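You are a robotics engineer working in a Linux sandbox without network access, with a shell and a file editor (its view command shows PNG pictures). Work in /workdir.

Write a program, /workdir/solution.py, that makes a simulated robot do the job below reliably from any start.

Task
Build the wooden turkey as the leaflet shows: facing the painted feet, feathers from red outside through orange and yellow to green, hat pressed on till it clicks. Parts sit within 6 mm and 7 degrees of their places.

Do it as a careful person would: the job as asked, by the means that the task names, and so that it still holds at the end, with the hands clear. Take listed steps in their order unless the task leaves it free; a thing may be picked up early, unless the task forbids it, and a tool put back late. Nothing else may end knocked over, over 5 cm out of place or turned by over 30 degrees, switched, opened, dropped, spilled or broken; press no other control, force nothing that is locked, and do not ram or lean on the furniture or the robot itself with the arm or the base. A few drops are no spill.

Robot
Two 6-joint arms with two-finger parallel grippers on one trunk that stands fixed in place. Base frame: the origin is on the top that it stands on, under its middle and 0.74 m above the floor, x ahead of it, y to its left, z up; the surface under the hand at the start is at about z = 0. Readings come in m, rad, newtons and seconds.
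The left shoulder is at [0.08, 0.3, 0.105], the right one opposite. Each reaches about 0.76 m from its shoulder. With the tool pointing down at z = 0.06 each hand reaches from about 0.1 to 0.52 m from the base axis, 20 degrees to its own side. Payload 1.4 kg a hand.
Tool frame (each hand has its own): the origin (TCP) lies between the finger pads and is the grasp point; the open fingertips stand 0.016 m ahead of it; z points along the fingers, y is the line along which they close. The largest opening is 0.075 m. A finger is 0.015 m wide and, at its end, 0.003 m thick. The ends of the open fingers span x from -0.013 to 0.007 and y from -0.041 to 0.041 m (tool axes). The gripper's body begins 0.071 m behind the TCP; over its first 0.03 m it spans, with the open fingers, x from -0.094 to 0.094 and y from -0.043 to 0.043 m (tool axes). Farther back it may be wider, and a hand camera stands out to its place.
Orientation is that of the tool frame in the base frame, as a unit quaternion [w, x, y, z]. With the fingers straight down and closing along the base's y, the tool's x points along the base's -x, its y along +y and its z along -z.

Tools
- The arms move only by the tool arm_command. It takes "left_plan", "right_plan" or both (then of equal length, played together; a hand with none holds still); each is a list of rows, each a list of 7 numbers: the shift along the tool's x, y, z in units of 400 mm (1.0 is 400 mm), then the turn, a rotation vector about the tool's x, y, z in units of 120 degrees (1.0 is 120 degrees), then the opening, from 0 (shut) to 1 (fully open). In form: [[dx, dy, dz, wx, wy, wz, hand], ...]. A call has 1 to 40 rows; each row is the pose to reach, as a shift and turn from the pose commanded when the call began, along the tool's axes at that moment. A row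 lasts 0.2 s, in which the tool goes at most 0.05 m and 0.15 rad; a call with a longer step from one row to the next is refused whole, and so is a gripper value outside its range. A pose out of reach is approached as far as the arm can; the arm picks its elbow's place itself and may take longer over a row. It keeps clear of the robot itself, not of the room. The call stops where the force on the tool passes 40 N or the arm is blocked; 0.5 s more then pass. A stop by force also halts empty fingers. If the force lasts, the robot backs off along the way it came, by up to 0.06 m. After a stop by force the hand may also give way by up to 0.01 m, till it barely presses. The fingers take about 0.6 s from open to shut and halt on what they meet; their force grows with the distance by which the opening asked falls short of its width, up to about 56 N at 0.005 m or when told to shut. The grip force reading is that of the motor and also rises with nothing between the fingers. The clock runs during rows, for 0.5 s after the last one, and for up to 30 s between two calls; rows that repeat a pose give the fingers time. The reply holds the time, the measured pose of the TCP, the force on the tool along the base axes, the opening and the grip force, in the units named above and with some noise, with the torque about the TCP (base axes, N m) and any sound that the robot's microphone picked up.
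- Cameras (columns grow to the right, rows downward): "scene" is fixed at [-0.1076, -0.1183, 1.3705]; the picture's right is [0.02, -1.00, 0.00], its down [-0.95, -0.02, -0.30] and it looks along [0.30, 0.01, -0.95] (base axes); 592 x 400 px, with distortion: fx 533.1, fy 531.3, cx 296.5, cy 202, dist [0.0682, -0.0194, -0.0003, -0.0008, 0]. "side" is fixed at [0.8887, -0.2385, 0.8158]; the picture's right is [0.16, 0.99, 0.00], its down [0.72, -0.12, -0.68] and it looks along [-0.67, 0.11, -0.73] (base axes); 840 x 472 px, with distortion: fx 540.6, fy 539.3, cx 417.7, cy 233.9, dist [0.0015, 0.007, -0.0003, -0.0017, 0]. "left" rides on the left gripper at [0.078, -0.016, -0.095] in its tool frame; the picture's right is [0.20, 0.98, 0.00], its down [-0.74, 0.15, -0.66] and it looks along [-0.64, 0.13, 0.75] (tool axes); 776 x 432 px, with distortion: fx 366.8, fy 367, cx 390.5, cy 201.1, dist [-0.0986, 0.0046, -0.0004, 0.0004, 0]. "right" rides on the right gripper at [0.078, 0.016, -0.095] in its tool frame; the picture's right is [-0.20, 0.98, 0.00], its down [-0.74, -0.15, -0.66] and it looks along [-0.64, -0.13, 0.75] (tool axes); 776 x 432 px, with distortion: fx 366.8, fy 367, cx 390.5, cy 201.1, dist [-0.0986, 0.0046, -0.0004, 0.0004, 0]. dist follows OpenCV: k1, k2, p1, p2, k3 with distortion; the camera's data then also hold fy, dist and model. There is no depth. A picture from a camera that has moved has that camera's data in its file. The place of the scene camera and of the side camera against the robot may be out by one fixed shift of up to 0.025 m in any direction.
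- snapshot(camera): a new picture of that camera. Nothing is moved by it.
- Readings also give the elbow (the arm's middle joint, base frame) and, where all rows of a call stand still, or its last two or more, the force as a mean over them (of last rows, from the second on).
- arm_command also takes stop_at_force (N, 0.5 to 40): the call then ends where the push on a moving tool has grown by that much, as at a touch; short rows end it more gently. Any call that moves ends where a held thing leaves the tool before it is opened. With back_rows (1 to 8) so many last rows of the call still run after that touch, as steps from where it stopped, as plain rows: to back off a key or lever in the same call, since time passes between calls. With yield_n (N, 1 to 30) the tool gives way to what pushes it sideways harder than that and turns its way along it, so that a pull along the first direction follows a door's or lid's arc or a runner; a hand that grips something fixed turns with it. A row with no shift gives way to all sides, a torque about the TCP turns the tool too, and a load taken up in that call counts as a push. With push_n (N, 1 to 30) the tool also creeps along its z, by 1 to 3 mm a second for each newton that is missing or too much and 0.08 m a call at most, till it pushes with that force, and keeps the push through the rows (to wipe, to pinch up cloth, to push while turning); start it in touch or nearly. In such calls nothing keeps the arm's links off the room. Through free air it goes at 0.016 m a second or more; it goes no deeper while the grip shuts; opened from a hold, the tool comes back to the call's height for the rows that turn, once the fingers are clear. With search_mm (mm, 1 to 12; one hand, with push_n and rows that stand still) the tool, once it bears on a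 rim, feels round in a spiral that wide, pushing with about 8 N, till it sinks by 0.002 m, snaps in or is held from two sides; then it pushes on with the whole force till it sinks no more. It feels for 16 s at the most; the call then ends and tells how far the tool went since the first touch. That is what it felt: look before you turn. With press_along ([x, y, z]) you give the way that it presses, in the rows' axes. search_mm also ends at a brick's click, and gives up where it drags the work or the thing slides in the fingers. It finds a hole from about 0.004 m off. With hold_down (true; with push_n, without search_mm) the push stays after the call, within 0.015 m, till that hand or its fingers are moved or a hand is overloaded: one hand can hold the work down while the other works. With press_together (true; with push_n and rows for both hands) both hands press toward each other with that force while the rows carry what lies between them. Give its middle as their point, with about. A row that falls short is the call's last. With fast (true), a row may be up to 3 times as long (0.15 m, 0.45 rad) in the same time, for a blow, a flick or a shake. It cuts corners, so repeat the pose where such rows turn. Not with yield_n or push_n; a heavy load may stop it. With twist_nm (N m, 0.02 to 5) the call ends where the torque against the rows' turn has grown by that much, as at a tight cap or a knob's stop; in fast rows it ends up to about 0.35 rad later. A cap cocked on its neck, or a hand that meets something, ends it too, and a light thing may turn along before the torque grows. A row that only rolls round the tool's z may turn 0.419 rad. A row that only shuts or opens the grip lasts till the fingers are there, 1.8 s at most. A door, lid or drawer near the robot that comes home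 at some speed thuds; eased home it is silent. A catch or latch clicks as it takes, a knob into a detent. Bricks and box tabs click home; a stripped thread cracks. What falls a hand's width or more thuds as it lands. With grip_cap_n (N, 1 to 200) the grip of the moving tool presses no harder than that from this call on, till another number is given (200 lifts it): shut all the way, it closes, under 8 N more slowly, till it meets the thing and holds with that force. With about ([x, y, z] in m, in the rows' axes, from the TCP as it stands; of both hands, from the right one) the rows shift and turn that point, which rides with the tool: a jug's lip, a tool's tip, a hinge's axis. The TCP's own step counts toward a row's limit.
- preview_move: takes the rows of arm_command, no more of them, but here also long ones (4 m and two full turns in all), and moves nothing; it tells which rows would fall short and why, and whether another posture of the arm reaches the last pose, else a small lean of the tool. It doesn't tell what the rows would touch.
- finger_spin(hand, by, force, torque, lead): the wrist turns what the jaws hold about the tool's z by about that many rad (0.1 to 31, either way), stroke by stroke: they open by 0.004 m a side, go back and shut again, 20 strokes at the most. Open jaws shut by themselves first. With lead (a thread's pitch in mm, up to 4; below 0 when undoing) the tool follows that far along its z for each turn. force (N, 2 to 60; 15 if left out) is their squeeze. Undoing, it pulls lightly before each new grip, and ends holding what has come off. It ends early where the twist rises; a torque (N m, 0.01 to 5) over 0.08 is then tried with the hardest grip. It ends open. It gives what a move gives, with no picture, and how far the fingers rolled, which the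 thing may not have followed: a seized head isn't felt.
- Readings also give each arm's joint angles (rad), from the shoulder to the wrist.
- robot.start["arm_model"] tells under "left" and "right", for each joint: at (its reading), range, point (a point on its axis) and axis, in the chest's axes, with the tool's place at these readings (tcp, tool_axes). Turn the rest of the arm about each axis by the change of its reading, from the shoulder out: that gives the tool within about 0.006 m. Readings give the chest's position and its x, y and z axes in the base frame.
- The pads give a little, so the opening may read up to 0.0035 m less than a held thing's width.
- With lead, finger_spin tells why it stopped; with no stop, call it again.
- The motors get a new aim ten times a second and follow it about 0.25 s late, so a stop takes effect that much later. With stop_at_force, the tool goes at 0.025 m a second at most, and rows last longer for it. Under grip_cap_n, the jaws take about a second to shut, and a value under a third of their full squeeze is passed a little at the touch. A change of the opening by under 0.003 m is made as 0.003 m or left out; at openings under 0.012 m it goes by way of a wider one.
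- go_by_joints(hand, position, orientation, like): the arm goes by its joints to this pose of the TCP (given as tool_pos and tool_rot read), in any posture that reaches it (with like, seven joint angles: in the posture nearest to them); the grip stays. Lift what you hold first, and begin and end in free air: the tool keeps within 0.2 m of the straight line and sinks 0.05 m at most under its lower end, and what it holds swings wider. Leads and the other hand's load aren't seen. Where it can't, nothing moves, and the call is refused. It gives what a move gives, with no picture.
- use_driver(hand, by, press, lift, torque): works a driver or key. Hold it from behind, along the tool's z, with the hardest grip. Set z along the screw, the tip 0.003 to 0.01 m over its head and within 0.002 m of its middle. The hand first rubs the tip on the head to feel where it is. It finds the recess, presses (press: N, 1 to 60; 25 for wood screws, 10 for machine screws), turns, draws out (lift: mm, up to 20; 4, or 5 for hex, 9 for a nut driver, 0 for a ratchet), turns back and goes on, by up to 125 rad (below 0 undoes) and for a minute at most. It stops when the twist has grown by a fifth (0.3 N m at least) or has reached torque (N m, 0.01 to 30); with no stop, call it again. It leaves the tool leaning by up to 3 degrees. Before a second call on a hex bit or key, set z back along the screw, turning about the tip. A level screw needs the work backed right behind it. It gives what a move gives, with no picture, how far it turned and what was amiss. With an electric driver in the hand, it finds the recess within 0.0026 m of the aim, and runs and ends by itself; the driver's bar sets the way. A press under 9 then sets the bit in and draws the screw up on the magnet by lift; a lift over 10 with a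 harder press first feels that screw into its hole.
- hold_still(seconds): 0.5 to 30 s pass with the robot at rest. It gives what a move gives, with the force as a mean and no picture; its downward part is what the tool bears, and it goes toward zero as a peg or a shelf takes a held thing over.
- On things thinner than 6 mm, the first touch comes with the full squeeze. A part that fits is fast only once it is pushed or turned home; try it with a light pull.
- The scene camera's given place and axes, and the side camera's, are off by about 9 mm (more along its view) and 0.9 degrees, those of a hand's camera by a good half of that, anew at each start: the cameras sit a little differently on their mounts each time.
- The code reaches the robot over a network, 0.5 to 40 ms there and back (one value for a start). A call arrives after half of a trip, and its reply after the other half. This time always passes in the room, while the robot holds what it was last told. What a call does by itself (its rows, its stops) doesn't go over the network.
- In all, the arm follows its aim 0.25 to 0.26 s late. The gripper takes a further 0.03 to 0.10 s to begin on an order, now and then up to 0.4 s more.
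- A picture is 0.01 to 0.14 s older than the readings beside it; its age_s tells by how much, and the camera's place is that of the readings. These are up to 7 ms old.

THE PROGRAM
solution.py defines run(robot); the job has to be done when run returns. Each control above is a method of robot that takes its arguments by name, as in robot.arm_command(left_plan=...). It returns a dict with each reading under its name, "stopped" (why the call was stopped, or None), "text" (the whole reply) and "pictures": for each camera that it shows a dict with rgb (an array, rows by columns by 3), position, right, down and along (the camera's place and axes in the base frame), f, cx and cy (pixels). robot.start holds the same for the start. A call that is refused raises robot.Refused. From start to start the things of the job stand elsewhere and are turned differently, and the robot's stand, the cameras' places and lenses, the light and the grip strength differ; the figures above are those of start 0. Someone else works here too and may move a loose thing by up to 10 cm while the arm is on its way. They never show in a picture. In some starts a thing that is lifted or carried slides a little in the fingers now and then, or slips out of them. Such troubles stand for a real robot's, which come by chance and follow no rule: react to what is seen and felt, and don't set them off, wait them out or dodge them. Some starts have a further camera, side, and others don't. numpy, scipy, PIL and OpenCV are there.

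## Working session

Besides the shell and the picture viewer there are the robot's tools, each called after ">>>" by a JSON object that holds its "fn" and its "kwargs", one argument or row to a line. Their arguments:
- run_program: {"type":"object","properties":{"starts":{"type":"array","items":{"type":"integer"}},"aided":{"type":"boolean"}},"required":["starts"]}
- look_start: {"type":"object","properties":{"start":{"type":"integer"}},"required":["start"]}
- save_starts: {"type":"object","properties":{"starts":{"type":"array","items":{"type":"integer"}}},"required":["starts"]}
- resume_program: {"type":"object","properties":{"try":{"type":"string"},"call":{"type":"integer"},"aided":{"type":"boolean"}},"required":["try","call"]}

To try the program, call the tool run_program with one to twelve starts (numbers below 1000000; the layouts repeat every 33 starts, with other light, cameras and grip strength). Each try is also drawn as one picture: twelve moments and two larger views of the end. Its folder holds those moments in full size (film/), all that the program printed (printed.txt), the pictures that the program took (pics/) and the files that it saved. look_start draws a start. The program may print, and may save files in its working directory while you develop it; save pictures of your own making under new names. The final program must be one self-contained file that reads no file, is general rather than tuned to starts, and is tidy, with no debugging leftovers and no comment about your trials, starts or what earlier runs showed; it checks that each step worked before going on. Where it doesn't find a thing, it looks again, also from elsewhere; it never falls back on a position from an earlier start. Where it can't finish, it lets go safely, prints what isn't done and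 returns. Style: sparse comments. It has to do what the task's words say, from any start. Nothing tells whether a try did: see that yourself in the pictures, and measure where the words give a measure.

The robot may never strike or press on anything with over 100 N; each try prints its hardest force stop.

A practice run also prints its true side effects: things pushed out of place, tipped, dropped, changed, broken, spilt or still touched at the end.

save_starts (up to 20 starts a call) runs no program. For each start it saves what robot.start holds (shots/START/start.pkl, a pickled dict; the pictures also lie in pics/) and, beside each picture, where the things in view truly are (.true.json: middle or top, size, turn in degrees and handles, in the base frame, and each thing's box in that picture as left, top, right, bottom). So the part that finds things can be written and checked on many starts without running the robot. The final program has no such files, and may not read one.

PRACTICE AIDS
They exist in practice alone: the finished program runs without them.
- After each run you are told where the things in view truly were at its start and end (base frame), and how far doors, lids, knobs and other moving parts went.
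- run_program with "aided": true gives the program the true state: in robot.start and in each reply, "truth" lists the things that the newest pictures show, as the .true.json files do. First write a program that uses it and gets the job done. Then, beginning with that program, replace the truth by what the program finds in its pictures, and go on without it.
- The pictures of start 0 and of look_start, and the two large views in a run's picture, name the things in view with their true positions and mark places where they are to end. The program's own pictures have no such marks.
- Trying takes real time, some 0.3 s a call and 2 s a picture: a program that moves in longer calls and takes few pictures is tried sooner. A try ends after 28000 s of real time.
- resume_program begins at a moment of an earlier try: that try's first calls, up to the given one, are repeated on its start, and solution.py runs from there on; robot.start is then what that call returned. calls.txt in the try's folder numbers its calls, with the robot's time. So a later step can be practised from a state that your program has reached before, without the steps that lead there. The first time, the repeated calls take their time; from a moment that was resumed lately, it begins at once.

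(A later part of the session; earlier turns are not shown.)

```bash
cd /workdir; dev/stub; cat dev/sim.py; ls shots; grep -v "fingers [lr]" runs/033_start6/log.txt | cut -c1-170 | grep -E "tip|>|===|MISHAP|END|time" | head -70
```

```text
"""kinematic dry run of the whole job on true layouts"""
import os,sys; os.chdir('/tmp'); sys.path.insert(0,'/workdir/dev')
from p1 import *
from k_job import *
import traceback
np.set_printoptions(precision=1,suppress=True,linewidth=250)
class R:
    class Refused(Exception): pass
class Fake(Builder):
    def __init__(s,n):
        s.robot=R(); R.start=pickle.load(open(f'/workdir/shots/{n}/start.pkl','rb')); Builder.__init__(s,s.robot)
        s.world=true_world(n); s.arms=s.world.arms; s.steps=build_steps(s.world); s.notes=[]; s.rows=0; s.line=head(n,s.world); s.n=n
        s.world.named('head')[0].face_votes=1
    def look(s,camera,only=None): s.seen={t:True for t in s.world.things}
    def scan(s,v): pass
    def know_aim(s,h): pass
    def relax(s,h): pass
    def press(s,*a): s.clicked=True
    def set_fingers(s,h,w):
        a=s.arms[h]; a.width=w if w else s.closing.grasp.width-0.001
    def close_on(s,t,h): s.closing=h; super().close_on(t,h)
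    def follow(s,hand,legs,pace,touching=False):
        a=s.arms[hand]; Q=np.concatenate(legs); s.rows+=sweep(np.diff(Q,axis=0)).sum()
        sp=Space(s.world,hand); o=clearance(slackened(a.shapes(Q))[8:],slackened(sp.other.shapes()),0.1).min()
        if o<0.02: s.notes.append(f'[arms {o*1000:.0f} {traceback.extract_stack()[-3].name}]'+(f' {hand} {np.degrees(Q[-1]).round()} other {np.degrees(sp.other.angles()).round()} {s.line[-6:]}\n' if os.environ.get('V') else ''))
        for _ in range(3): a.read(forward(hand,q:=Q[-1]-a.bend(a.torques)-a.slack),q)
    def hand_over(s,t,m): s.line+='>'; super().hand_over(t,m)
    def carry_out(s,st):
        s.line+=' '+st.name[:2]
        try: super().carry_out(st)
        except Mishap as e:
            s.line+='!'; s.notes.append(f'{st.name}: {e} in {[f.name for f in traceback.extract_tb(e.__traceback__)[2:]]}'); raise
    def travel(s,hand,goal):
        try: super().travel(hand,goal)
        except Mishap:
            from dbg import Pk
            Pk(open(f'/tmp/nofree_{s.n}_{len(s.notes)}.pkl','wb')).dump((s.world,hand,goal)); raise
if __name__=='__main__':
  import builtins; P=print
  for n in map(int,sys.argv[1:]):
    b=Fake(n); t0=time.time(); builtins.print=lambda *a,**k:None
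    try: b.build(); b.finish()
    except Exception: b.notes.append(traceback.format_exc())
    P(b.line,'OPEN' if b.open_steps() else '',f'{time.time()-t0:.0f}s sweep {b.rows:.0f}',*dict.fromkeys(b.notes),flush=True)
0
1
10
11
12
13
14
15
16
17
18
2
20
21
22
23
24
25
27
28
29
3
30
4
40
5
52
6
8
9
=== step 3 wing call 374 t=402.5 real 0
 > seat call 374 wing right at [17.2 -0.1 20.1] z[10.  0. -2.] w6 open36 cost2.1
    tip call 377 [-0.8 -3.6 11.2] rot [-0.8  0.9 -1. ] sd [0.6 0.2 0.1] F [-3.0, -0.8, -1.3]
    tip call 379 [ 0.7 -0.1  2.6] rot [-0.   0.1 -0.3] sd [0.7 0.7 0.6] F [3.4, 1.3, 0.5]
    tip call 380 [0.8 0.2 2.8] rot [ 0.   0.  -0.5] sd [0.5 0.2 0.1] F [3.4, 1.3, 0.5]
    tip call 382 [ 1.6 -0.6 -0.9] rot [ 0.1 -0.2 -0.4] sd [0.6 0.5 0.4] F [3.7, -0.1, 0.8]
    tip call 386 [-1.8  0.6 -6.6] rot [0.  1.1 0.3] sd [0.7 0.7 0.6] F [-2.5, -1.4, -1.6]
    tip call 388 [-0.9  0.2 -7.5] rot [-0.1  0.3  0.1] sd [0.7 0.7 0.6] F [3.5, 0.1, -0.1]
    tip call 392 [ -0.6  -0.  -19. ] rot [ 0.3  0.7 -0. ] sd [0.3 0.2 0.1] F [0.1, 1.0, 0.3]
 > let_go call 392 
=== step 4 head call 397 t=429.4 real 40
 > confirm call 397 []
 > confirm call 397 []
 > confirm call 397 []
 > pick call 397 head [ 419.1 -576.1    9.7] right at [ 0.  0. 52.] z[  0. -10.  -0.] w42 open50 cost3.7 
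 > seat call 413 head right at [ 0.4  3.5 51.2] z[  1. -10.   1.] w42 open72 cost2.0
    tip call 418 [ 4.1  2.1 12.3] rot [ 0.8 -0.7 -0.8] sd [0.3 0.5 0.2] F [-0.4, -0.3, 1.1]
    tip call 420 [0.5 0.4 2.5] rot [-0.  -0.3 -0.1] sd [0.8 0.6 0.8] F [0.0, 1.3, 1.7]
    tip call 421 [1.6 0.7 1.8] rot [ 0.2 -0.5 -0.3] sd [0.3 0.5 0.2] F [0.0, 1.3, 1.7]
    tip call 423 [-0.2  1.5  2.3] rot [ 0.1  0.  -0.5] sd [0.5 0.5 0.3] F [-0.2, 0.8, 2.2]
    tip call 424 [-0.8  1.6  2. ] rot [ 0.1  0.1 -0.8] sd [0.3 0.5 0.2] F [-0.2, 0.8, 2.2]
    tip call 426 [-0.6  0.4  1.9] rot [-0.  -0.2 -0.6] sd [0.5 0.5 0.4] F [0.5, 0.1, 0.3]
    tip call 427 [-0.6  0.5  1.8] rot [-0.  -0.2 -0.7] sd [0.3 0.5 0.2] F [0.5, 0.1, 0.3]
    tip call 429 [-0.6 -1.5  1.8] rot [-1.1  0.7  0.1] sd [0.6 0.5 0.6] F [0.8, -0.7, 2.4]
    tip call 433 [-0.5 -1.4 -3.9] rot [-0.1  0.3  0.2] sd [0.7 0.6 0.7] F [-2.2, 1.6, -0.3]
    tip call 435 [-1.9 -0.4 -8.5] rot [-0.2 -0.  -0.3] sd [0.8 0.6 0.8] F [0.0, 0.2, 0.9]
    tip call 439 [ -1.3  -0.4 -17.9] rot [-0.7  0.4 -0.3] sd [0.5 0.4 0.3] F [0.9, -1.1, -0.4]
 > let_go call 439 
=== step 5 hat call 444 t=485.3 real 109
 > pick call 444 hat [ 189.6 -237.8   14.5] right at [ 0.  0. 25.] z[ 6.  0. -8.] w28 open57 cost1.8 
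 > seat call 460 hat right at [ 0.  0. 23.] z[ 6.  0. -8.] w28 open57 cost0.2
    tip call 463 [ 2.7 -5.4 23.8] rot [-1.3  1.2 -0.7] sd [0.3 0.5 0.3] F [0.0, 1.1, 0.6]
    tip call 465 [-0.1  0.8  1.6] rot [-0.1  0.1 -0.3] sd [0.8 0.8 0.7] F [2.8, 1.7, 2.6]
    tip call 466 [-1.7  1.3  2.1] rot [-0.   0.3 -0.5] sd [0.2 0.4 0.3] F [2.8, 1.7, 2.6]
    tip call 468 [ 0.6 -1.3  1.6] rot [-0.1 -0.1  0.2] sd [0.4 0.5 0.4] F [3.0, 0.4, 2.3]
    tip call 469 [ 0.8 -1.4  1.8] rot [-0.1 -0.1  0.1] sd [0.2 0.4 0.2] F [3.0, 0.4, 2.3]
    tip call 471 [-2.   0.1  2.1] rot [ 0.   0.4 -0.2] sd [0.4 0.4 0.3] F [1.8, 0.5, 2.1]
    tip call 473 [1.8 0.2 2.8] rot [-0.1 -0.2  0.1] sd [0.5 0.5 0.4] F [2.4, -0.1, 1.9]
    tip call 474 [2.1 0.3 2.9] rot [-0.1 -0.4 -0.1] sd [0.2 0.4 0.2] F [2.4, -0.1, 1.9]
    tip call 476 [-2.4 -0.2  2.8] rot [ 0.3  0.2 -0.3] sd [0.4 0.5 0.4] F [2.0, 1.2, 1.1]
    tip call 478 [ 0.8 -1.3  3.2] rot [-0.2 -0.1 -0.1] sd [0.6 0.6 0.5] F [2.6, -0.4, 2.9]
    tip call 479 [ 0.7 -1.3  3.4] rot [-0.2 -0.1 -0.1] sd [0.2 0.4 0.2] F [2.6, -0.4, 2.9]
    tip call 481 [0.2 0.5 2.6] rot [ 0.1  0.  -0. ] sd [0.4 0.4 0.3] F [1.9, 1.2, 1.2]
    tip call 482 [-0.2  0.8  2.6] rot [0.1 0.1 0. ] sd [0.2 0.3 0.2] F [1.9, 1.2, 1.2]
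    tip call 484 [-0.2 -0.8 -4.4] rot [-0.1  0.1  0. ] sd [0.4 0.6 0.5] F [1.9, 1.3, 1.5]
    tip call 486 [-0.2 -1.  -6.9] rot [-0.2  0.1  0. ] sd [0.5 0.7 0.6] F [1.1, 0.1, 2.9]
 > press call 488 6 F [2.5, 0.5, 3.4]
 > press call 490 9 F [0.7, 1.1, 5.8]
    tip call 494 [ 0.   0.2 -8.3] rot [-0.1  0.  -0.3] sd [0.1 0.3 0.2] F [-0.3, -0.4, 1.7]
 > let_go call 494 
 > confirm call 499 ['tail', 'body', 'wing', 'wing', 'head', 'hat']
 > finish call 502 
END tail 0.9mm 0.9deg
END body 0.2mm 0.9deg
END wing 0.8mm 1.2deg
END wing 1.8mm 4.4deg
END head 1.7mm 2.5deg
END hat 0.3mm 0.3deg
time 184 176 504 554.3 click True
```

```bash
cd /workdir; export OMP_NUM_THREADS=1 OPENBLAS_NUM_THREADS=1; (timeout 560 python3 dev/sim.py 0 2 4 6 9 11 13 15 17 20 22 24 27 29 40 > /tmp/s1.txt 2>&1 &) ; timeout 560 python3 dev/sim.py 1 3 5 8 10 12 14 16 18 21 23 25 28 30 52 > /tmp/s2.txt 2>&1; sleep 5; cat /tmp/s1.txt /tmp/s2.txt | cut -c1-300
```

```text
 0 (0.33,-0.11, 173) ta bo wi wi>> he ha re>> re or or ye ye gr  40s sweep 63
 2 (0.37,-0.12,   2) ta bo wi>> wi he>> ha re re>> or or ye ye gr  56s sweep 66
 4 (0.35,-0.21, -15) ta bo>> wi>> wi he ha re re> or or>>> ye ye gr  49s sweep 72
 6 (0.36,-0.16, 128) ta bo wi wi>> he ha re re or or ye ye gr  23s sweep 62
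 9 (0.33,-0.17, 142) ta bo wi wi>> he ha re re or or ye ye gr  35s sweep 64
11 (0.36,-0.20,  -8) ta bo wi>> wi he>> ha re re>> or or>>> ye ye gr  50s sweep 73
13 (0.31,-0.17,  85) ta bo wi>> wi he ha re re or>> or ye ye gr  80s sweep 71
15 (0.41,-0.08,-150) ta bo wi wi>> he ha re>> re or or ye ye gr  31s sweep 62
17 (0.28,-0.17, 162) ta bo wi wi>> he ha re re or or ye ye gr  34s sweep 57
20 (0.27,-0.16, -79) ta bo wi wi>> he> ha re re>> or or>> ye ye gr>>  43s sweep 74
22 (0.32,-0.14, -81) ta bo wi wi>> he> ha re re>> or or>> ye ye>> gr>>  53s sweep 83
24 (0.31,-0.24, -90) ta bo wi wi>> he> ha re re or or ye ye gr  25s sweep 57
 1 (0.40,-0.16, -68) ta bo wi>> wi he>> ha re re or or ye ye gr  30s sweep 62
 3 (0.24,-0.16, -87) ta bo wi wi>> he>> ha re re or or>>> ye ye gr>  53s sweep 68
 5 (0.34,-0.22,-177) ta bo wi wi>> he> ha re>> re>> or or ye ye gr  36s sweep 69
 8 (0.35,-0.09, -38) ta bo wi>> wi he>> ha re re>>> or or>> ye ye gr>>  41s sweep 72
10 (0.37,-0.18, -57) ta bo wi>> wi he>> ha re re or or ye ye gr  24s sweep 60
12 (0.38,-0.15, 118) ta bo wi>> wi he ha re re or or ye ye gr>>  38s sweep 62
14 (0.21,-0.06,  71) ta bo wi>> wi he> ha re> re or>> or ye>> ye gr>>  81s sweep 67
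16 (0.24,-0.11, -32) ta bo wi>> wi he>> ha re>> re> or or>> ye ye gr  69s sweep 69
18 (0.24,-0.04,   4) ta bo wi>> wi he>> ha re>> re> or>> or ye ye gr  34s sweep 69
21 (0.29,-0.13, -83) ta bo wi wi>> he>> ha re re>>> or or>>> ye ye>> gr>>  40s sweep 85
23 (0.32,-0.17, 166) ta bo wi wi>> he ha re>> re or or ye>> ye gr  38s sweep 74
25 (0.41,0.22, 179) ta bo wi wi>> he ha re> re or or ye ye gr  54s sweep 64
```

>>> {"fn": "run_program", "kwargs": {
  "starts": [8,9,10,11,12,13,14,15,16,17]
}}

```text
start 8: the program ran to its end; ended at 931 s after 849 calls; force stops 0; side effects: none; picture: runs/034_start8/film.png
truly, at the start (base frame, m): turkey stand middle [0.351, -0.091, 0.013], turned -38.0 degrees; tail block middle [0.426, -0.36, 0.069], turned -87.0 degrees; turkey body middle [0.378, -0.591, 0.053], turned -87.0 degrees; turkey wing middle [0.275, -0.354, 0.032], turned 93.0 degrees; turkey wing middle [0.281, -0.462, 0.032], turned -87.0 degrees; turkey head middle [0.606, -0.458, 0.009], turned -171.0 degrees; red feather middle [0.37, 0.209, 0.076], turned -87.0 degrees; orange feather middle [0.456, 0.295, 0.076], turned -87.0 degrees; yellow feather middle [0.464, 0.133, 0.076], turned -87.0 degrees; green feather middle [0.367, 0.263, 0.076], turned -87.0 degrees; yellow feather middle [0.458, 0.236, 0.076], turned -87.0 degrees; orange feather middle [0.373, 0.155, 0.076], turned -87.0 degrees; red feather middle [0.461, 0.187, 0.076], turned -87.0 degrees; turkey hat middle [0.244, 0.173, 0.015], turned -83.0 degrees; feather holder middle [0.412, 0.211, 0.011], turned -87.0 degrees; parts holder middle [0.353, -0.404, 0.013], turned -87.0 degrees
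truly, at the end (base frame, m): turkey stand middle [0.351, -0.091, 0.013], turned -38.0 degrees; tail block middle [0.379, -0.055, 0.069], turned -38.0 degrees; turkey body middle [0.342, -0.103, 0.065], turned -38.0 degrees; turkey wing middle [0.294, -0.066, 0.079], turned 142.0 degrees; turkey wing middle [0.389, -0.14, 0.079], turned -38.0 degrees; turkey head middle [0.338, -0.107, 0.148], turned -38.0 degrees; red feather middle [0.309, -0.001, 0.137], turned 142.0 degrees; orange feather middle [0.429, -0.095, 0.158], turned -38.0 degrees; yellow feather middle [0.406, -0.078, 0.172], turned -38.0 degrees; green feather middle [0.379, -0.056, 0.177], turned 142.0 degrees; yellow feather middle [0.351, -0.034, 0.172], turned -38.0 degrees; orange feather middle [0.329, -0.016, 0.158], turned -38.0 degrees; red feather middle [0.448, -0.11, 0.137], turned -38.0 degrees; turkey hat middle [0.341, -0.103, 0.205], turned -151.0 degrees; parts holder middle [0.353, -0.404, 0.013], turned -87.0 degrees; feather holder middle [0.413, 0.211, 0.011], turned -87.0 degrees
The turkey is built.

start 9: the program ran to its end; ended at 864 s after 684 calls; force stops 0; side effects: none; picture: runs/034_start9/film.png
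truly, at the start (base frame, m): turkey stand middle [0.325, -0.175, 0.013], turned 142.0 degrees; tail block middle [0.334, -0.473, 0.069], turned -114.0 degrees; turkey body middle [0.071, -0.517, 0.053], turned -7.0 degrees; turkey wing middle [0.204, -0.398, 0.032], turned 66.0 degrees; turkey wing middle [0.159, -0.497, 0.032], turned -114.0 degrees; turkey head middle [0.299, -0.682, 0.009], turned -43.0 degrees; red feather middle [0.302, 0.072, 0.076], turned -91.0 degrees; orange feather middle [0.393, 0.152, 0.076], turned -91.0 degrees; yellow feather middle [0.391, -0.01, 0.076], turned -91.0 degrees; green feather middle [0.303, 0.126, 0.076], turned -91.0 degrees; yellow feather middle [0.393, 0.098, 0.076], turned -91.0 degrees; orange feather middle [0.301, 0.018, 0.076], turned -91.0 degrees; red feather middle [0.392, 0.044, 0.076], turned -91.0 degrees; turkey hat middle [0.345, 0.261, 0.015], turned 43.0 degrees; turkey leaflet middle [0.582, -0.143, 0.133], turned -88.0 degrees; feather holder middle [0.344, 0.071, 0.011], turned -91.0 degrees
truly, at the end (base frame, m): turkey stand middle [0.325, -0.175, 0.013], turned 142.0 degrees; tail block middle [0.298, -0.21, 0.069], turned -38.0 degrees; turkey body middle [0.335, -0.164, 0.065], turned -38.0 degrees; turkey wing middle [0.287, -0.127, 0.079], turned 142.0 degrees; turkey wing middle [0.382, -0.201, 0.079], turned -38.0 degrees; turkey head middle [0.338, -0.16, 0.148], turned 142.0 degrees; red feather middle [0.366, -0.266, 0.137], turned -38.0 degrees; orange feather middle [0.246, -0.173, 0.158], turned -38.0 degrees; yellow feather middle [0.325, -0.233, 0.172], turned -38.0 degrees; green feather middle [0.298, -0.214, 0.177], turned -38.0 degrees; yellow feather middle [0.271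, -0.189, 0.172], turned -38.0 degrees; orange feather middle [0.347, -0.252, 0.158], turned -38.0 degrees; red feather middle [0.227, -0.158, 0.137], turned 142.0 degrees; turkey hat middle [0.335, -0.164, 0.205], turned 6.0 degrees; parts holder middle [0.249, -0.479, 0.013], turned -114.0 degrees; feather holder middle [0.344, 0.072, 0.011], turned -91.0 degrees
wing: the wing is not as it was thought to be
The turkey is built.

start 10: the program ran to its end; ended at 1033 s after 828 calls; force stops 0; side effects: none; picture: runs/034_start10/film.png
truly, at the start (base frame, m): turkey stand middle [0.366, -0.182, 0.013], turned -57.0 degrees; tail block middle [0.465, -0.529, 0.069], turned -96.0 degrees; turkey body middle [0.192, -0.312, 0.053], turned -73.0 degrees; turkey wing middle [0.317, -0.5, 0.032], turned 84.0 degrees; turkey wing middle [0.307, -0.608, 0.032], turned -96.0 degrees; turkey head middle [0.464, -0.37, 0.009], turned 82.0 degrees; red feather middle [0.34, 0.071, 0.076], turned -68.0 degrees; orange feather middle [0.393, 0.18, 0.076], turned -68.0 degrees; yellow feather middle [0.454, 0.03, 0.076], turned -68.0 degrees; green feather middle [0.32, 0.121, 0.076], turned -68.0 degrees; yellow feather middle [0.413, 0.13, 0.076], turned -68.0 degrees; orange feather middle [0.36, 0.021, 0.076], turned -68.0 degrees; red feather middle [0.434, 0.08, 0.076], turned -68.0 degrees; turkey hat middle [0.136, -0.016, 0.015], turned 0.0 degrees; feather holder middle [0.379, 0.087, 0.011], turned -68.0 degrees; turkey leaflet middle [0.674, -0.216, 0.133], turned -91.0 degrees
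truly, at the end (base frame, m): turkey stand middle [0.366, -0.182, 0.013], turned -57.0 degrees; tail block middle [0.404, -0.158, 0.069], turned -57.0 degrees; turkey body middle [0.354, -0.19, 0.065], turned -57.0 degrees; turkey wing middle [0.387, -0.241, 0.079], turned -57.0 degrees; turkey wing middle [0.321, -0.14, 0.079], turned 123.0 degrees; turkey head middle [0.35, -0.193, 0.148], turned -57.0 degrees; red feather middle [0.355, -0.085, 0.137], turned -57.0 degrees; orange feather middle [0.368, -0.105, 0.158], turned -57.0 degrees; yellow feather middle [0.422, -0.188, 0.172], turned -57.0 degrees; green feather middle [0.402, -0.159, 0.177], turned -57.0 degrees; yellow feather middle [0.385, -0.129, 0.172], turned -57.0 degrees; orange feather middle [0.436, -0.213, 0.158], turned 123.0 degrees; red feather middle [0.451, -0.232, 0.137], turned -57.0 degrees; turkey hat middle [0.355, -0.19, 0.205], turned -83.0 degrees; feather holder middle [0.379, 0.087, 0.011], turned -68.0 degrees; parts holder middle [0.387, -0.561, 0.013], turned -96.0 degrees
wing: the wing is not as it was thought to be
wing: the wing is not as it was thought to be
The turkey is built.

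start 11: the program ran to its end; ended at 167 s after 201 calls; force stops 0; side effects: tk body is still touched; picture: runs/034_start11/film.png
truly, at the start (base frame, m): turkey stand middle [0.356, -0.204, 0.013], turned -8.0 degrees; tail block middle [0.433, -0.41, 0.069], turned -85.0 degrees; turkey body middle [0.537, -0.427, 0.053], turned -114.0 degrees; turkey wing middle [0.283, -0.409, 0.032], turned 95.0 degrees; turkey wing middle [0.293, -0.518, 0.032], turned -85.0 degrees; turkey head middle [0.164, -0.408, 0.009], turned -119.0 degrees; red feather middle [0.273, 0.166, 0.076], turned -109.0 degrees; orange feather middle [0.384, 0.214, 0.076], turned -109.0 degrees; yellow feather middle [0.332, 0.061, 0.076], turned -109.0 degrees; green feather middle [0.29, 0.212, 0.076], turned -109.0 degrees; yellow feather middle [0.367, 0.163, 0.076], turned -109.0 degrees; orange feather middle [0.256, 0.115, 0.076], turned -109.0 degrees; red feather middle [0.35, 0.112, 0.076], turned -109.0 degrees; turkey hat middle [0.49, 0.156, 0.015], turned 25.0 degrees; feather holder middle [0.313, 0.153, 0.011], turned -109.0 degrees; parts holder middle [0.362, -0.457, 0.013], turned -85.0 degrees
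truly, at the end (base frame, m): turkey stand middle [0.356, -0.204, 0.013], turned -8.0 degrees; tail block middle [0.363, -0.159, 0.069], turned -8.0 degrees; turkey body middle [0.363, 0.034, 0.488], turned -20.0 degrees; turkey wing middle [0.283, -0.409, 0.032], turned 95.0 degrees; turkey wing middle [0.293, -0.518, 0.032], turned -85.0 degrees; turkey head middle [0.164, -0.408, 0.009], turned -119.0 degrees; red feather middle [0.273, 0.166, 0.076], turned -109.0 degrees; orange feather middle [0.384, 0.214, 0.076], turned -109.0 degrees; yellow feather middle [0.332, 0.061, 0.076], turned -109.0 degrees; green feather middle [0.29, 0.212, 0.076], turned -109.0 degrees; yellow feather middle [0.367, 0.163, 0.076], turned -109.0 degrees; orange feather middle [0.256, 0.115, 0.076], turned -109.0 degrees; red feather middle [0.35, 0.112, 0.076], turned -109.0 degrees; turkey hat middle [0.49, 0.156, 0.015], turned 25.0 degrees
body: no free way for the left arm
body: no free way for the left arm
body: no free way for the left arm
body: no free way for the left arm
body: no free way for the left arm
body: no free way for the left arm
body: no free way for the left arm
body: no free way for the left arm
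body: no free way for the left arm
body: no free way for the left arm
body: no free way for the left arm
clearing the hands: there is no place to put the body down
clearing the hands: no free way for the left arm
clearing the hands: no free way for the left arm
Not done: body, wing, wing, head, hat, red, red, orange, orange, yellow, yellow, green, the hat's click

start 12: the program ran to its end; ended at 919 s after 753 calls; force stops 0; side effects: none; picture: runs/034_start12/film.png
truly, at the start (base frame, m): turkey stand middle [0.377, -0.149, 0.013], turned 118.0 degrees; tail block middle [0.466, -0.469, 0.069], turned -89.0 degrees; turkey body middle [0.209, -0.422, 0.053], turned 18.0 degrees; turkey wing middle [0.315, -0.458, 0.032], turned 91.0 degrees; turkey wing middle [0.317, -0.567, 0.032], turned -89.0 degrees; turkey head middle [0.291, -0.344, 0.01], turned -120.0 degrees; red feather middle [0.24, 0.107, 0.076], turned -87.0 degrees; orange feather middle [0.326, 0.193, 0.076], turned -87.0 degrees; yellow feather middle [0.334, 0.031, 0.076], turned -87.0 degrees; green feather middle [0.237, 0.161, 0.076], turned -87.0 degrees; yellow feather middle [0.328, 0.139, 0.076], turned -87.0 degrees; orange feather middle [0.243, 0.053, 0.076], turned -87.0 degrees; red feather middle [0.331, 0.085, 0.076], turned -87.0 degrees; turkey hat middle [0.111, 0.01, 0.015], turned 72.0 degrees; parts holder middle [0.391, -0.511, 0.013], turned -89.0 degrees; feather holder middle [0.282, 0.109, 0.011], turned -87.0 degrees
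truly, at the end (base frame, m): turkey stand middle [0.377, -0.149, 0.013], turned 118.0 degrees; tail block middle [0.337, -0.17, 0.069], turned -62.0 degrees; turkey body middle [0.39, -0.142, 0.065], turned 118.0 degrees; turkey wing middle [0.362, -0.089, 0.079], turned 118.0 degrees; turkey wing middle [0.418, -0.195, 0.079], turned -62.0 degrees; turkey head middle [0.393, -0.141, 0.148], turned 118.0 degrees; red feather middle [0.378, -0.248, 0.137], turned -62.0 degrees; orange feather middle [0.307, -0.114, 0.158], turned -62.0 degrees; yellow feather middle [0.351, -0.201, 0.172], turned -62.0 degrees; green feather middle [0.335, -0.171, 0.177], turned 117.0 degrees; yellow feather middle [0.321, -0.139, 0.172], turned -62.0 degrees; orange feather middle [0.366, -0.227, 0.158], turned -62.0 degrees; red feather middle [0.297, -0.091, 0.137], turned -62.0 degrees; turkey hat middle [0.386, -0.144, 0.205], turned 20.0 degrees; feather holder middle [0.282, 0.11, 0.011], turned -87.0 degrees; parts holder middle [0.391, -0.511, 0.013], turned -89.0 degrees
head: the head is not found
The turkey is built.

start 13: the program ran to its end; ended at 768 s after 684 calls; force stops 0; side effects: none; picture: runs/034_start13/film.png
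truly, at the start (base frame, m): turkey stand middle [0.314, -0.173, 0.013], turned 85.0 degrees; tail block middle [0.445, -0.43, 0.069], turned -90.0 degrees; turkey body middle [0.543, -0.548, 0.053], turned 22.0 degrees; turkey wing middle [0.295, -0.415, 0.032], turned 90.0 degrees; turkey wing middle [0.295, -0.525, 0.032], turned -90.0 degrees; turkey head middle [0.432, -0.65, 0.009], turned -32.0 degrees; red feather middle [0.271, 0.103, 0.076], turned -115.0 degrees; orange feather middle [0.387, 0.137, 0.076], turned -115.0 degrees; yellow feather middle [0.317, -0.009, 0.076], turned -115.0 degrees; green feather middle [0.294, 0.151, 0.076], turned -115.0 degrees; yellow feather middle [0.364, 0.089, 0.076], turned -115.0 degrees; orange feather middle [0.248, 0.054, 0.076], turned -115.0 degrees; red feather middle [0.34, 0.04, 0.076], turned -115.0 degrees; turkey hat middle [0.191, 0.255, 0.015], turned -86.0 degrees; parts holder middle [0.37, -0.47, 0.013], turned -90.0 degrees; feather holder middle [0.309, 0.085, 0.011], turned -115.0 degrees
truly, at the end (base frame, m): turkey stand middle [0.314, -0.173, 0.013], turned 85.0 degrees; tail block middle [0.27, -0.169, 0.069], turned 85.0 degrees; turkey body middle [0.329, -0.173, 0.065], turned 85.0 degrees; turkey wing middle [0.324, -0.234, 0.079], turned -95.0 degrees; turkey wing middle [0.334, -0.113, 0.079], turned 85.0 degrees; turkey head middle [0.334, -0.174, 0.148], turned 85.0 degrees; red feather middle [0.277, -0.081, 0.137], turned -95.0 degrees; orange feather middle [0.275, -0.105, 0.158], turned -95.0 degrees; yellow feather middle [0.273, -0.134, 0.172], turned -95.0 degrees; green feather middle [0.27, -0.169, 0.177], turned -95.0 degrees; yellow feather middle [0.266, -0.203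, 0.172], turned 85.0 degrees; orange feather middle [0.266, -0.233, 0.158], turned -95.0 degrees; red feather middle [0.262, -0.257, 0.137], turned -95.0 degrees; turkey hat middle [0.329, -0.174, 0.205], turned -166.0 degrees; parts holder middle [0.37, -0.47, 0.013], turned -90.0 degrees; feather holder middle [0.309, 0.085, 0.011], turned -115.0 degrees
The turkey is built.

start 14: the program ran to its end; ended at 374 s after 334 calls; force stops 0; side effects: none; picture: runs/034_start14/film.png
truly, at the start (base frame, m): turkey stand middle [0.206, -0.056, 0.013], turned 71.0 degrees; tail block middle [0.374, -0.379, 0.069], turned -118.0 degrees; turkey body middle [0.544, -0.418, 0.053], turned -24.0 degrees; turkey wing middle [0.249, -0.296, 0.032], turned 62.0 degrees; turkey wing middle [0.197, -0.392, 0.032], turned -118.0 degrees; turkey head middle [0.122, -0.452, 0.012], turned 149.0 degrees; red feather middle [0.347, 0.232, 0.076], turned -86.0 degrees; orange feather middle [0.434, 0.314, 0.076], turned -87.0 degrees; yellow feather middle [0.442, 0.156, 0.076], turned -86.0 degrees; green feather middle [0.344, 0.286, 0.076], turned -86.0 degrees; yellow feather middle [0.436, 0.269, 0.076], turned -86.0 degrees; orange feather middle [0.35, 0.178, 0.076], turned -86.0 degrees; red feather middle [0.438, 0.21, 0.076], turned -86.0 degrees; turkey hat middle [0.243, 0.129, 0.015], turned -22.0 degrees; feather holder middle [0.389, 0.234, 0.011], turned -86.0 degrees; parts holder middle [0.289, -0.379, 0.013], turned -118.0 degrees
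truly, at the end (base frame, m): turkey stand middle [0.206, -0.056, 0.013], turned 71.0 degrees; tail block middle [0.163, -0.042, 0.069], turned -109.0 degrees; turkey body middle [0.22, -0.061, 0.065], turned 71.0 degrees; turkey wing middle [0.239, -0.004, 0.079], turned 71.0 degrees; turkey wing middle [0.2, -0.118, 0.079], turned -109.0 degrees; turkey head middle [0.122, -0.452, 0.012], turned 149.0 degrees; red feather middle [0.347, 0.232, 0.076], turned -86.0 degrees; orange feather middle [0.434, 0.314, 0.076], turned -87.0 degrees; yellow feather middle [0.442, 0.156, 0.076], turned -86.0 degrees; green feather middle [0.344, 0.286, 0.076], turned -86.0 degrees; yellow feather middle [0.436, 0.269, 0.076], turned -86.0 degrees; orange feather middle [0.35, 0.178, 0.076], turned -86.0 degrees; red feather middle [0.438, 0.21, 0.076], turned -86.0 degrees; turkey hat middle [0.243, 0.129, 0.015], turned -22.0 degrees; parts holder middle [0.289, -0.379, 0.013], turned -118.0 degrees; feather holder middle [0.389, 0.234, 0.011], turned -86.0 degrees
head: the head is not found
head: the head is not as it was thought to be
head: the head is not as it was thought to be
head: the head is not as it was thought to be
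head: the head is not found
Not done: head, hat, red, red, orange, orange, yellow, yellow, green, the hat's click

start 15: the program ran to its end; ended at 1137 s after 904 calls; force stops 0; side effects: none; picture: runs/034_start15/film.png
truly, at the start (base frame, m): turkey stand middle [0.411, -0.076, 0.013], turned -150.0 degrees; tail block middle [0.468, -0.348, 0.069], turned -96.0 degrees; turkey body middle [0.192, -0.309, 0.053], turned 156.0 degrees; turkey wing middle [0.32, -0.317, 0.032], turned 84.0 degrees; turkey wing middle [0.308, -0.425, 0.032], turned -96.0 degrees; turkey head middle [0.162, -0.436, 0.009], turned -23.0 degrees; red feather middle [0.284, 0.212, 0.076], turned -91.0 degrees; orange feather middle [0.376, 0.296, 0.076], turned -91.0 degrees; yellow feather middle [0.373, 0.134, 0.076], turned -91.0 degrees; green feather middle [0.286, 0.271, 0.076], turned -91.0 degrees; yellow feather middle [0.375, 0.242, 0.076], turned -91.0 degrees; orange feather middle [0.284, 0.163, 0.076], turned -91.0 degrees; red feather middle [0.374, 0.188, 0.076], turned -91.0 degrees; turkey hat middle [0.207, 0.176, 0.015], turned 104.0 degrees; parts holder middle [0.389, -0.38, 0.013], turned -96.0 degrees; feather holder middle [0.327, 0.216, 0.011], turned -91.0 degrees
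truly, at the end (base frame, m): turkey stand middle [0.411, -0.076, 0.013], turned -150.0 degrees; tail block middle [0.434, -0.115, 0.069], turned -150.0 degrees; turkey body middle [0.404, -0.063, 0.065], turned -149.0 degrees; turkey wing middle [0.352, -0.094, 0.079], turned -149.0 degrees; turkey wing middle [0.455, -0.032, 0.079], turned 31.0 degrees; turkey head middle [0.401, -0.059, 0.148], turned -148.0 degrees; red feather middle [0.509, -0.068, 0.137], turned -150.0 degrees; orange feather middle [0.378, -0.146, 0.158], turned -150.0 degrees; yellow feather middle [0.463, -0.097, 0.172], turned -150.0 degrees; green feather middle [0.433, -0.113, 0.177], turned -150.0 degrees; yellow feather middle [0.403, -0.131, 0.172], turned -150.0 degrees; orange feather middle [0.488, -0.082, 0.158], turned -150.0 degrees; red feather middle [0.357, -0.158, 0.137], turned -150.0 degrees; turkey hat middle [0.403, -0.063, 0.205], turned 47.0 degrees; feather holder middle [0.328, 0.216, 0.011], turned -91.0 degrees; parts holder middle [0.389, -0.38, 0.013], turned -96.0 degrees
head: the head or its place has shifted
yellow: a pose is out of the right arm's reach
yellow: a pose is out of the right arm's reach
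The turkey is built.

start 16: the program ran to its end; ended at 1016 s after 905 calls; force stops 0; side effects: none; picture: runs/034_start16/film.png
truly, at the start (base frame, m): turkey stand middle [0.236, -0.114, 0.013], turned -32.0 degrees; tail block middle [0.445, -0.331, 0.069], turned -90.0 degrees; turkey body middle [0.419, -0.551, 0.053], turned -67.0 degrees; turkey wing middle [0.295, -0.316, 0.032], turned 90.0 degrees; turkey wing middle [0.295, -0.425, 0.032], turned -90.0 degrees; turkey head middle [0.448, -0.113, 0.009], turned 88.0 degrees; red feather middle [0.34, 0.242, 0.076], turned -83.0 degrees; orange feather middle [0.42, 0.333, 0.076], turned -83.0 degrees; yellow feather middle [0.441, 0.17, 0.076], turned -83.0 degrees; green feather middle [0.334, 0.295, 0.076], turned -83.0 degrees; yellow feather middle [0.426, 0.279, 0.076], turned -83.0 degrees; orange feather middle [0.346, 0.188, 0.076], turned -83.0 degrees; red feather middle [0.432, 0.225, 0.076], turned -83.0 degrees; turkey hat middle [0.234, 0.062, 0.015], turned -68.0 degrees; feather holder middle [0.382, 0.247, 0.011], turned -83.0 degrees; parts holder middle [0.37, -0.37, 0.013], turned -90.0 degrees
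truly, at the end (base frame, m): turkey stand middle [0.236, -0.114, 0.013], turned -32.0 degrees; tail block middle [0.26, -0.076, 0.069], turned -32.0 degrees; turkey body middle [0.229, -0.127, 0.065], turned -32.0 degrees; turkey wing middle [0.177, -0.096, 0.079], turned 148.0 degrees; turkey wing middle [0.28, -0.159, 0.079], turned -32.0 degrees; turkey head middle [0.226, -0.131, 0.148], turned -32.0 degrees; red feather middle [0.186, -0.028, 0.137], turned 148.0 degrees; orange feather middle [0.315, -0.108, 0.158], turned -32.0 degrees; yellow feather middle [0.23, -0.058, 0.172], turned 148.0 degrees; green feather middle [0.259, -0.076, 0.177], turned 151.0 degrees; yellow feather middle [0.291, -0.092, 0.172], turned 148.0 degrees; orange feather middle [0.207, -0.041, 0.158], turned 148.0 degrees; red feather middle [0.335, -0.122, 0.137], turned -32.0 degrees; turkey hat middle [0.228, -0.127, 0.205], turned -14.0 degrees; parts holder middle [0.37, -0.37, 0.013], turned -90.0 degrees; feather holder middle [0.382, 0.247, 0.011], turned -83.0 degrees
yellow: a pose is out of the left arm's reach
yellow: a pose is out of the left arm's reach
The turkey is built.

start 17: the program ran to its end; ended at 1024 s after 792 calls; force stops 0; side effects: none; picture: runs/034_start17/film.png
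truly, at the start (base frame, m): turkey stand middle [0.276, -0.17, 0.013], turned 162.0 degrees; tail block middle [0.444, -0.434, 0.069], turned -82.0 degrees; turkey body middle [0.152, -0.463, 0.053], turned -128.0 degrees; turkey wing middle [0.294, -0.44, 0.032], turned 98.0 degrees; turkey wing middle [0.309, -0.548, 0.032], turned -82.0 degrees; turkey head middle [0.348, -0.319, 0.009], turned 92.0 degrees; red feather middle [0.312, 0.112, 0.076], turned -61.0 degrees; orange feather middle [0.352, 0.226, 0.076], turned -61.0 degrees; yellow feather middle [0.43, 0.085, 0.076], turned -61.0 degrees; green feather middle [0.286, 0.159, 0.076], turned -61.0 degrees; yellow feather middle [0.378, 0.179, 0.076], turned -61.0 degrees; orange feather middle [0.338, 0.065, 0.076], turned -61.0 degrees; red feather middle [0.404, 0.132, 0.076], turned -61.0 degrees; turkey hat middle [0.147, 0.235, 0.015], turned -13.0 degrees; feather holder middle [0.349, 0.132, 0.011], turned -61.0 degrees; parts holder middle [0.376, -0.484, 0.013], turned -82.0 degrees
truly, at the end (base frame, m): turkey stand middle [0.276, -0.17, 0.013], turned 162.0 degrees; tail block middle [0.263, -0.213, 0.069], turned -17.0 degrees; turkey body middle [0.281, -0.155, 0.065], turned -17.0 degrees; turkey wing middle [0.338, -0.173, 0.079], turned -17.0 degrees; turkey wing middle [0.223, -0.139, 0.079], turned 163.0 degrees; turkey head middle [0.282, -0.151, 0.148], turned 163.0 degrees; red feather middle [0.347, -0.239, 0.137], turned 162.0 degrees; orange feather middle [0.203, -0.191, 0.158], turned 163.0 degrees; yellow feather middle [0.296, -0.224, 0.172], turned 163.0 degrees; green feather middle [0.262, -0.213, 0.177], turned 163.0 degrees; yellow feather middle [0.229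, -0.203, 0.172], turned 162.0 degrees; orange feather middle [0.324, -0.23, 0.158], turned 162.0 degrees; red feather middle [0.179, -0.186, 0.137], turned 163.0 degrees; turkey hat middle [0.281, -0.156, 0.205], turned 125.0 degrees; feather holder middle [0.349, 0.132, 0.011], turned -61.0 degrees; parts holder middle [0.376, -0.484, 0.013], turned -82.0 degrees
body: the body or its place has shifted
hat: the right arm cannot follow the way planned
hat: the right arm cannot follow the way planned
hat: the right arm cannot follow the way planned
The turkey is built.
```

```bash
cd /workdir; dev/S 034; dev/L 034_start11 | grep -v "fingers [lr]" | sed -n '1,200p' | grep -A45 "=== step 1" | head -60
```

```text
## 034_start10 time 1391 1257 828 1033.1 click True ho 7 helper 3 short -2 -2 1 1 -0 -0 4 4 -0 -0 2 2 2 2 2 2 -0 -0 1 1 
!!! MISHAP call 161 the wing is not as it was thought to be
!!! MISHAP call 182 the wing is not as it was thought to be
## 034_start11 time 243 181 201 150.6 click False ho 12 helper 0 short 1 1 
!!! MISHAP call 118 no free way for the left arm
!!! MISHAP call 125 no free way for the left arm
!!! MISHAP call 132 no free way for the left arm
!!! MISHAP call 139 no free way for the left arm
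!!! MISHAP call 146 no free way for the left arm
!!! MISHAP call 153 no free way for the left arm
!!! MISHAP call 160 no free way for the left arm
!!! MISHAP call 167 no free way for the left arm
!!! MISHAP call 174 no free way for the left arm
!!! MISHAP call 181 no free way for the left arm
!!! MISHAP call 188 no free way for the left arm
END body NOT DONE
## 034_start12 time 1203 1068 753 919.2 click True ho 5 helper 3 short -0 -0 -0 -0 -1 -1 2 2 0 0 -4 -4 -0 -0 -3 -3 -0 -0 1 1 
!!! MISHAP call 239 the head is not found
  FOUND head in side at [ 279.  -320.4   12.4] z [-0.8  0.6  0.2] in None was None
## 034_start13 time 995 853 684 767.6 click True ho 5 helper 1 short 2 2 1 1 1 1 -1 -1 1 1 -0 -0 1 1 -0 -0 -1 -1 0 0 
  FOUND hat in left at [198.1 250.5  14.8] z [-0. -0.  1.] in None was [195.4 239.4  14.8]
## 034_start14 time 488 402 334 373.5 click False ho 2 helper 0 short 1 1 -0 -0 -0 -0 
!!! MISHAP call 255 the head is not found
  FOUND head in scene at [ 104.6 -446.5   12.9] z [0.4 0.9 0. ] in None was None
!!! MISHAP call 271 the head is not as it was thought to be
  FOUND head in scene at [ 104.2 -443.5    9.3] z [0.4 0.9 0.2] in None was None
!!! MISHAP call 291 the head is not as it was thought to be
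  FOUND head in scene at [ 102.1 -443.7    9.3] z [0.4 0.9 0.2] in None was None
!!! MISHAP call 313 the head is not as it was thought to be
  FOUND head in scene at [ 101.4 -445.9   12.9] z [0.4 0.9 0. ] in None was None
!!! MISHAP call 330 the head is not found
  FOUND head in scene at [ 100.3 -443.2    9.3] z [0.4 0.9 0.2] in None was None
END head NOT DONE
END hat NOT DONE
## 034_start15 time 1492 1332 904 1136.8 click True ho 7 helper 5 short 2 2 -0 -0 0 0 -1 -1 0 0 -4 -4 -2 -2 -2 -2 -1 -1 -0 -0 
!!! MISHAP call 314 the head or its place has shifted
!!! MISHAP call 714 a pose is out of the right arm's reach
!!! MISHAP in recover call 714 a pose is out of the right arm's reach
  FOUND green in scene at [310.8 279.9  75.6] z [ 0.1 -0.   1. ] in quiver was None
## 034_start16 time 1367 1212 905 1016.3 click True ho 10 helper 3 short -0 -0 -0 -0 1 1 0 0 -3 -3 0 0 -2 -2 -0 -0 1 1 1 1 
!!! MISHAP call 828 a pose is out of the left arm's reach
!!! MISHAP in recover call 828 a pose is out of the left arm's reach
## 034_start17 time 1361 1232 792 1023.5 click True ho 4 helper 6 short 2 2 1 1 0 0 -3 -3 2 2 -1 -1 -1 -1 2 2 2 2 2 2 
!!! MISHAP call 82 the body or its place has shifted
!!! MISHAP call 299 the right arm cannot follow the way planned
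!!! MISHAP call 307 the right arm cannot follow the way planned
!!! MISHAP call 313 the right arm cannot follow the way planned
## 034_start8 time 1174 1049 849 931.4 click True ho 11 helper 3 short 3 3 1 1 0 0 1 1 2 2 3 3 1 1 0 0 2 2 1 1 
  FOUND wing in right at [ 277.  -363.1   32.5] z [-0. -0.  1.] in rack was None
## 034_start9 time 1106 982 684 864.5 click True ho 2 helper 5 short 1 1 1 1 1 1 2 2 1 1 3 3 1 1 1 1 2 2 -0 -0 
!!! MISHAP call 110 the wing is not as it was thought to be
=== step 1 body call 59 t=74.7 real 96
 > pick call 59 body [ 548.7 -433.5   53.1] right at [-3.   0.  36.8] z[-5.  0. -9.] w36 open66 cost1.0 
  look 68 right  [5 seen]
  look 71 right head?(100/3,10,s0,x1)(100/3,10,s0,x1) [4 seen]
  look 74 right  [4 seen]
  look 77 right stand+(58/58,128,s1,x3)(57/55,128,s0,x4)(87/87,128,s18,x0) [4 seen]
  look 80 right  [4 seen]
  look 85 right body+(79/78,241,s2,x1) head?(100/8,12,s0,x0)(100/8,12,s0,x0) [4 seen]
 > hand_over call 85 body to left at [-40.   0.  42.] z[10.  0. -0.] w36 open56 cost0.0 site [447.2 106.3 349.1]
  look 92 right body?(26/22,241,s1,x4)(27/22,241,s1,x4)(62/54,225,s14,x2) [3 seen]
  look 93 left body+(61/53,165,s5,x2)(57/48,160,s2,x5)(93/68,169,s3,x5) [8 seen]
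  look 96 right body+(79/69,222,s2,x2) [4 seen]
  look 97 left body+(92/70,207,s1,x1) yellow?(87/87,10,s1,x0)(87/87,10,s0,x0)(87/87,10,s16,x0) [7 seen]
  look 100 right body+(90/76,229,s1,x3) [4 seen]
  look 101 left body+(92/64,204,s2,x4) [7 seen]
  look 108 left body+(100/72,187,s1,x3) [7 seen]
 > hand_over call 108 body to right at [-6.7  0.  67.1] z[  3.   0. -10.] w36 open56 cost0.0 site [378.   74.8 409.9]
  REPLY 112 None | left hand out of reach, approached as far as the arm can: row 6 (row 6: the arm can't take that pose from this posture; short by 0.008 m and 0.035 rad)
  PREVIEW left hand would fall short: row 3, 4, 5, 6, 7 (row 3: the arm can't take that pose from this posture; short by 0.033 m and 0.0 rad; no clear posture reaches the last pose from here; it does 
  PREVIEW left hand would fall short: row 1, 2, 3, 4, 5, 6, 7 (row 1: the arm can't take that pose from this posture; short by 0.025 m and 0.017 rad; another posture of the arm reaches the last pose)
  PREVIEW left hand would fall short: row 1, 2, 3, 4, 5, 6, 7, 8 (row 1: the arm can't take that pose from this posture; short by 0.026 m and 0.017 rad; another posture of the arm reaches the last pos
  PREVIEW left hand would fall short: row 1, 2, 3, 4, 5, 6, 7, 8, 9, 26, 27 (row 1: the arm can't take that pose from this posture; short by 0.026 m and 0.017 rad; another posture of the arm reaches t
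  PREVIEW left hand would fall short: row 1, 2, 3, 4, 5, 6, 7, 8, 9, 10, 11, 12, 13, 14, 15, 16, 24, 25, 26, 27 (row 1: the arm can't take that pose from this posture; short by 0.025 m and 0.017 rad; 
  PREVIEW left hand would fall short: row 1, 2, 3, 4, 5, 6, 7, 8, 9, 10, 11, 12, 13, 14, 15, 16, 17, 18, 19, 20, 21, 22, 23 (row 1: the arm can't take that pose from this posture; short by 0.026 m and
!!! MISHAP call 118 no free way for the left arm
 > recover call 118 []
  look 119 left stand+(50/33,118,s3,x5)(97/97,118,s1,x0)(97/97,118,s5,x0) rack+(11/7,213,s3,x5)(8/7,213,s4,x4)(100/100,211,s5,x44) tail+(12/9,163,s3,x0)(83/81,204,s2,x21)(98/95,200,s6,x3) body+(98/87,
=== step 1 body call 119 t=150.6 real 196
 > hand_over call 119 body to right at [-6.7  0.  67.1] z[  3.   0. -10.] w36 open56 cost0.0 site [407.2 -98.2 245.8]
  PREVIEW left hand would fall short: row 1, 2, 3, 4, 5, 6, 7 (row 1: the arm can't take that pose from this posture; short by 0.026 m and 0.017 rad; another posture of the arm reaches the last pose)
  PREVIEW left hand would fall short: row 1, 2, 3, 4, 5, 6, 7 (row 1: the arm can't take that pose from this posture; short by 0.026 m and 0.017 rad; another posture of the arm reaches the last pose)
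  PREVIEW left hand would fall short: row 1, 2, 3, 4, 5, 6, 7, 8, 9 (row 1: the arm can't take that pose from this posture; short by 0.026 m and 0.017 rad; another posture of the arm reaches the last 
  PREVIEW left hand would fall short: row 1, 2, 3, 4, 5, 6, 7, 8, 9 (row 1: the arm can't take that pose from this posture; short by 0.026 m and 0.017 rad; another posture of the arm reaches the last 
  PREVIEW left hand would fall short: row 1, 2, 3, 4, 5, 6, 7, 8, 9, 10, 11, 12 (row 1: the arm can't take that pose from this posture; short by 0.026 m and 0.017 rad; another posture of the arm reach
  PREVIEW left hand would fall short: row 1, 2, 3, 4, 5, 6, 7, 8, 9, 10, 11, 12, 13, 14, 15 (row 1: the arm can't take that pose from this posture; short by 0.026 m and 0.017 rad; another posture of t
!!! MISHAP call 125 no free way for the left arm
 > recover call 125 []
  look 126 left body+(98/88,189,s1,x1) [7 seen]
=== step 1 body call 126 t=150.6 real 201
 > hand_over call 126 body to right at [-6.7  0.  67.1] z[  3.   0. -10.] w36 open56 cost0.0 site [ 425.1 -139.8  229.1]
  PREVIEW left hand would fall short: row 1, 2, 3, 4, 5, 6, 7, 8 (row 1: the arm can't take that pose from this posture; short by 0.026 m and 0.017 rad; another posture of the arm reaches the last pos
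  PREVIEW left hand would fall short: row 1, 2, 3, 4, 5, 6, 7, 8 (row 1: the arm can't take that pose from this posture; short by 0.026 m and 0.017 rad; another posture of the arm reaches the last pos
  PREVIEW left hand would fall short: row 1, 2, 3, 4, 5, 6, 7, 8, 9, 10 (row 1: the arm can't take that pose from this posture; short by 0.026 m and 0.017 rad; another posture of the arm reaches the l
  PREVIEW left hand would fall short: row 1, 2, 3, 4, 5, 6, 7, 8, 9, 10 (row 1: the arm can't take that pose from this posture; short by 0.026 m and 0.017 rad; another posture of the arm reaches the l
  PREVIEW left hand would fall short: row 1, 2, 3, 4, 5, 6, 7, 8, 9, 10, 11, 12, 13 (row 1: the arm can't take that pose from this posture; short by 0.026 m and 0.017 rad; another posture of the arm r
  PREVIEW left hand would fall short: row 1, 2, 3, 4, 5, 6, 7, 8, 9, 10, 11, 12, 13, 14, 15, 16, 17 (row 1: the arm can't take that pose from this posture; short by 0.026 m and 0.017 rad; another post
!!! MISHAP call 132 no free way for the left arm
 > recover call 132 []
  look 133 left body+(98/86,189,s0,x0) [7 seen]
=== step 1 body call 133 t=150.6 real 205
 > hand_over call 133 body to right at [-6.7  0.  67.1] z[  3.   0. -10.] w36 open56 cost0.0 site [454.3 -16.  271.1]
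  PREVIEW left hand would fall short: row 1, 2, 3, 4, 5, 6 (row 1: the arm can't take that pose from this posture; short by 0.026 m and 0.017 rad; another posture of the arm reaches the last pose)
  PREVIEW left hand would fall short: row 1, 2, 3, 4, 5, 6 (row 1: the arm can't take that pose from this posture; short by 0.026 m and 0.017 rad; another posture of the arm reaches the last pose)
  PREVIEW left hand would fall short: row 1, 2, 3, 4, 5, 6, 7, 8 (row 1: the arm can't take that pose from this posture; short by 0.026 m and 0.017 rad; another posture of the arm reaches the last pos
  PREVIEW left hand would fall short: row 1, 2, 3, 4, 5, 6, 7, 8 (row 1: the arm can't take that pose from this posture; short by 0.026 m and 0.017 rad; another posture of the arm reaches the last pos
  PREVIEW left hand would fall short: row 1, 2, 3, 4, 5, 6, 7, 8, 9, 10 (row 1: the arm can't take that pose from this posture; short by 0.026 m and 0.017 rad; another posture of the arm reaches the l
  PREVIEW left hand would fall short: row 1, 2, 3, 4, 5, 6, 7, 8, 9, 10, 11, 12, 13 (row 1: the arm can't take that pose from this posture; short by 0.026 m and 0.017 rad; another posture of the arm r
!!! MISHAP call 139 no free way for the left arm
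 > recover call 139 []
  look 140 left body+(98/86,189,s0,x0) [7 seen]
```

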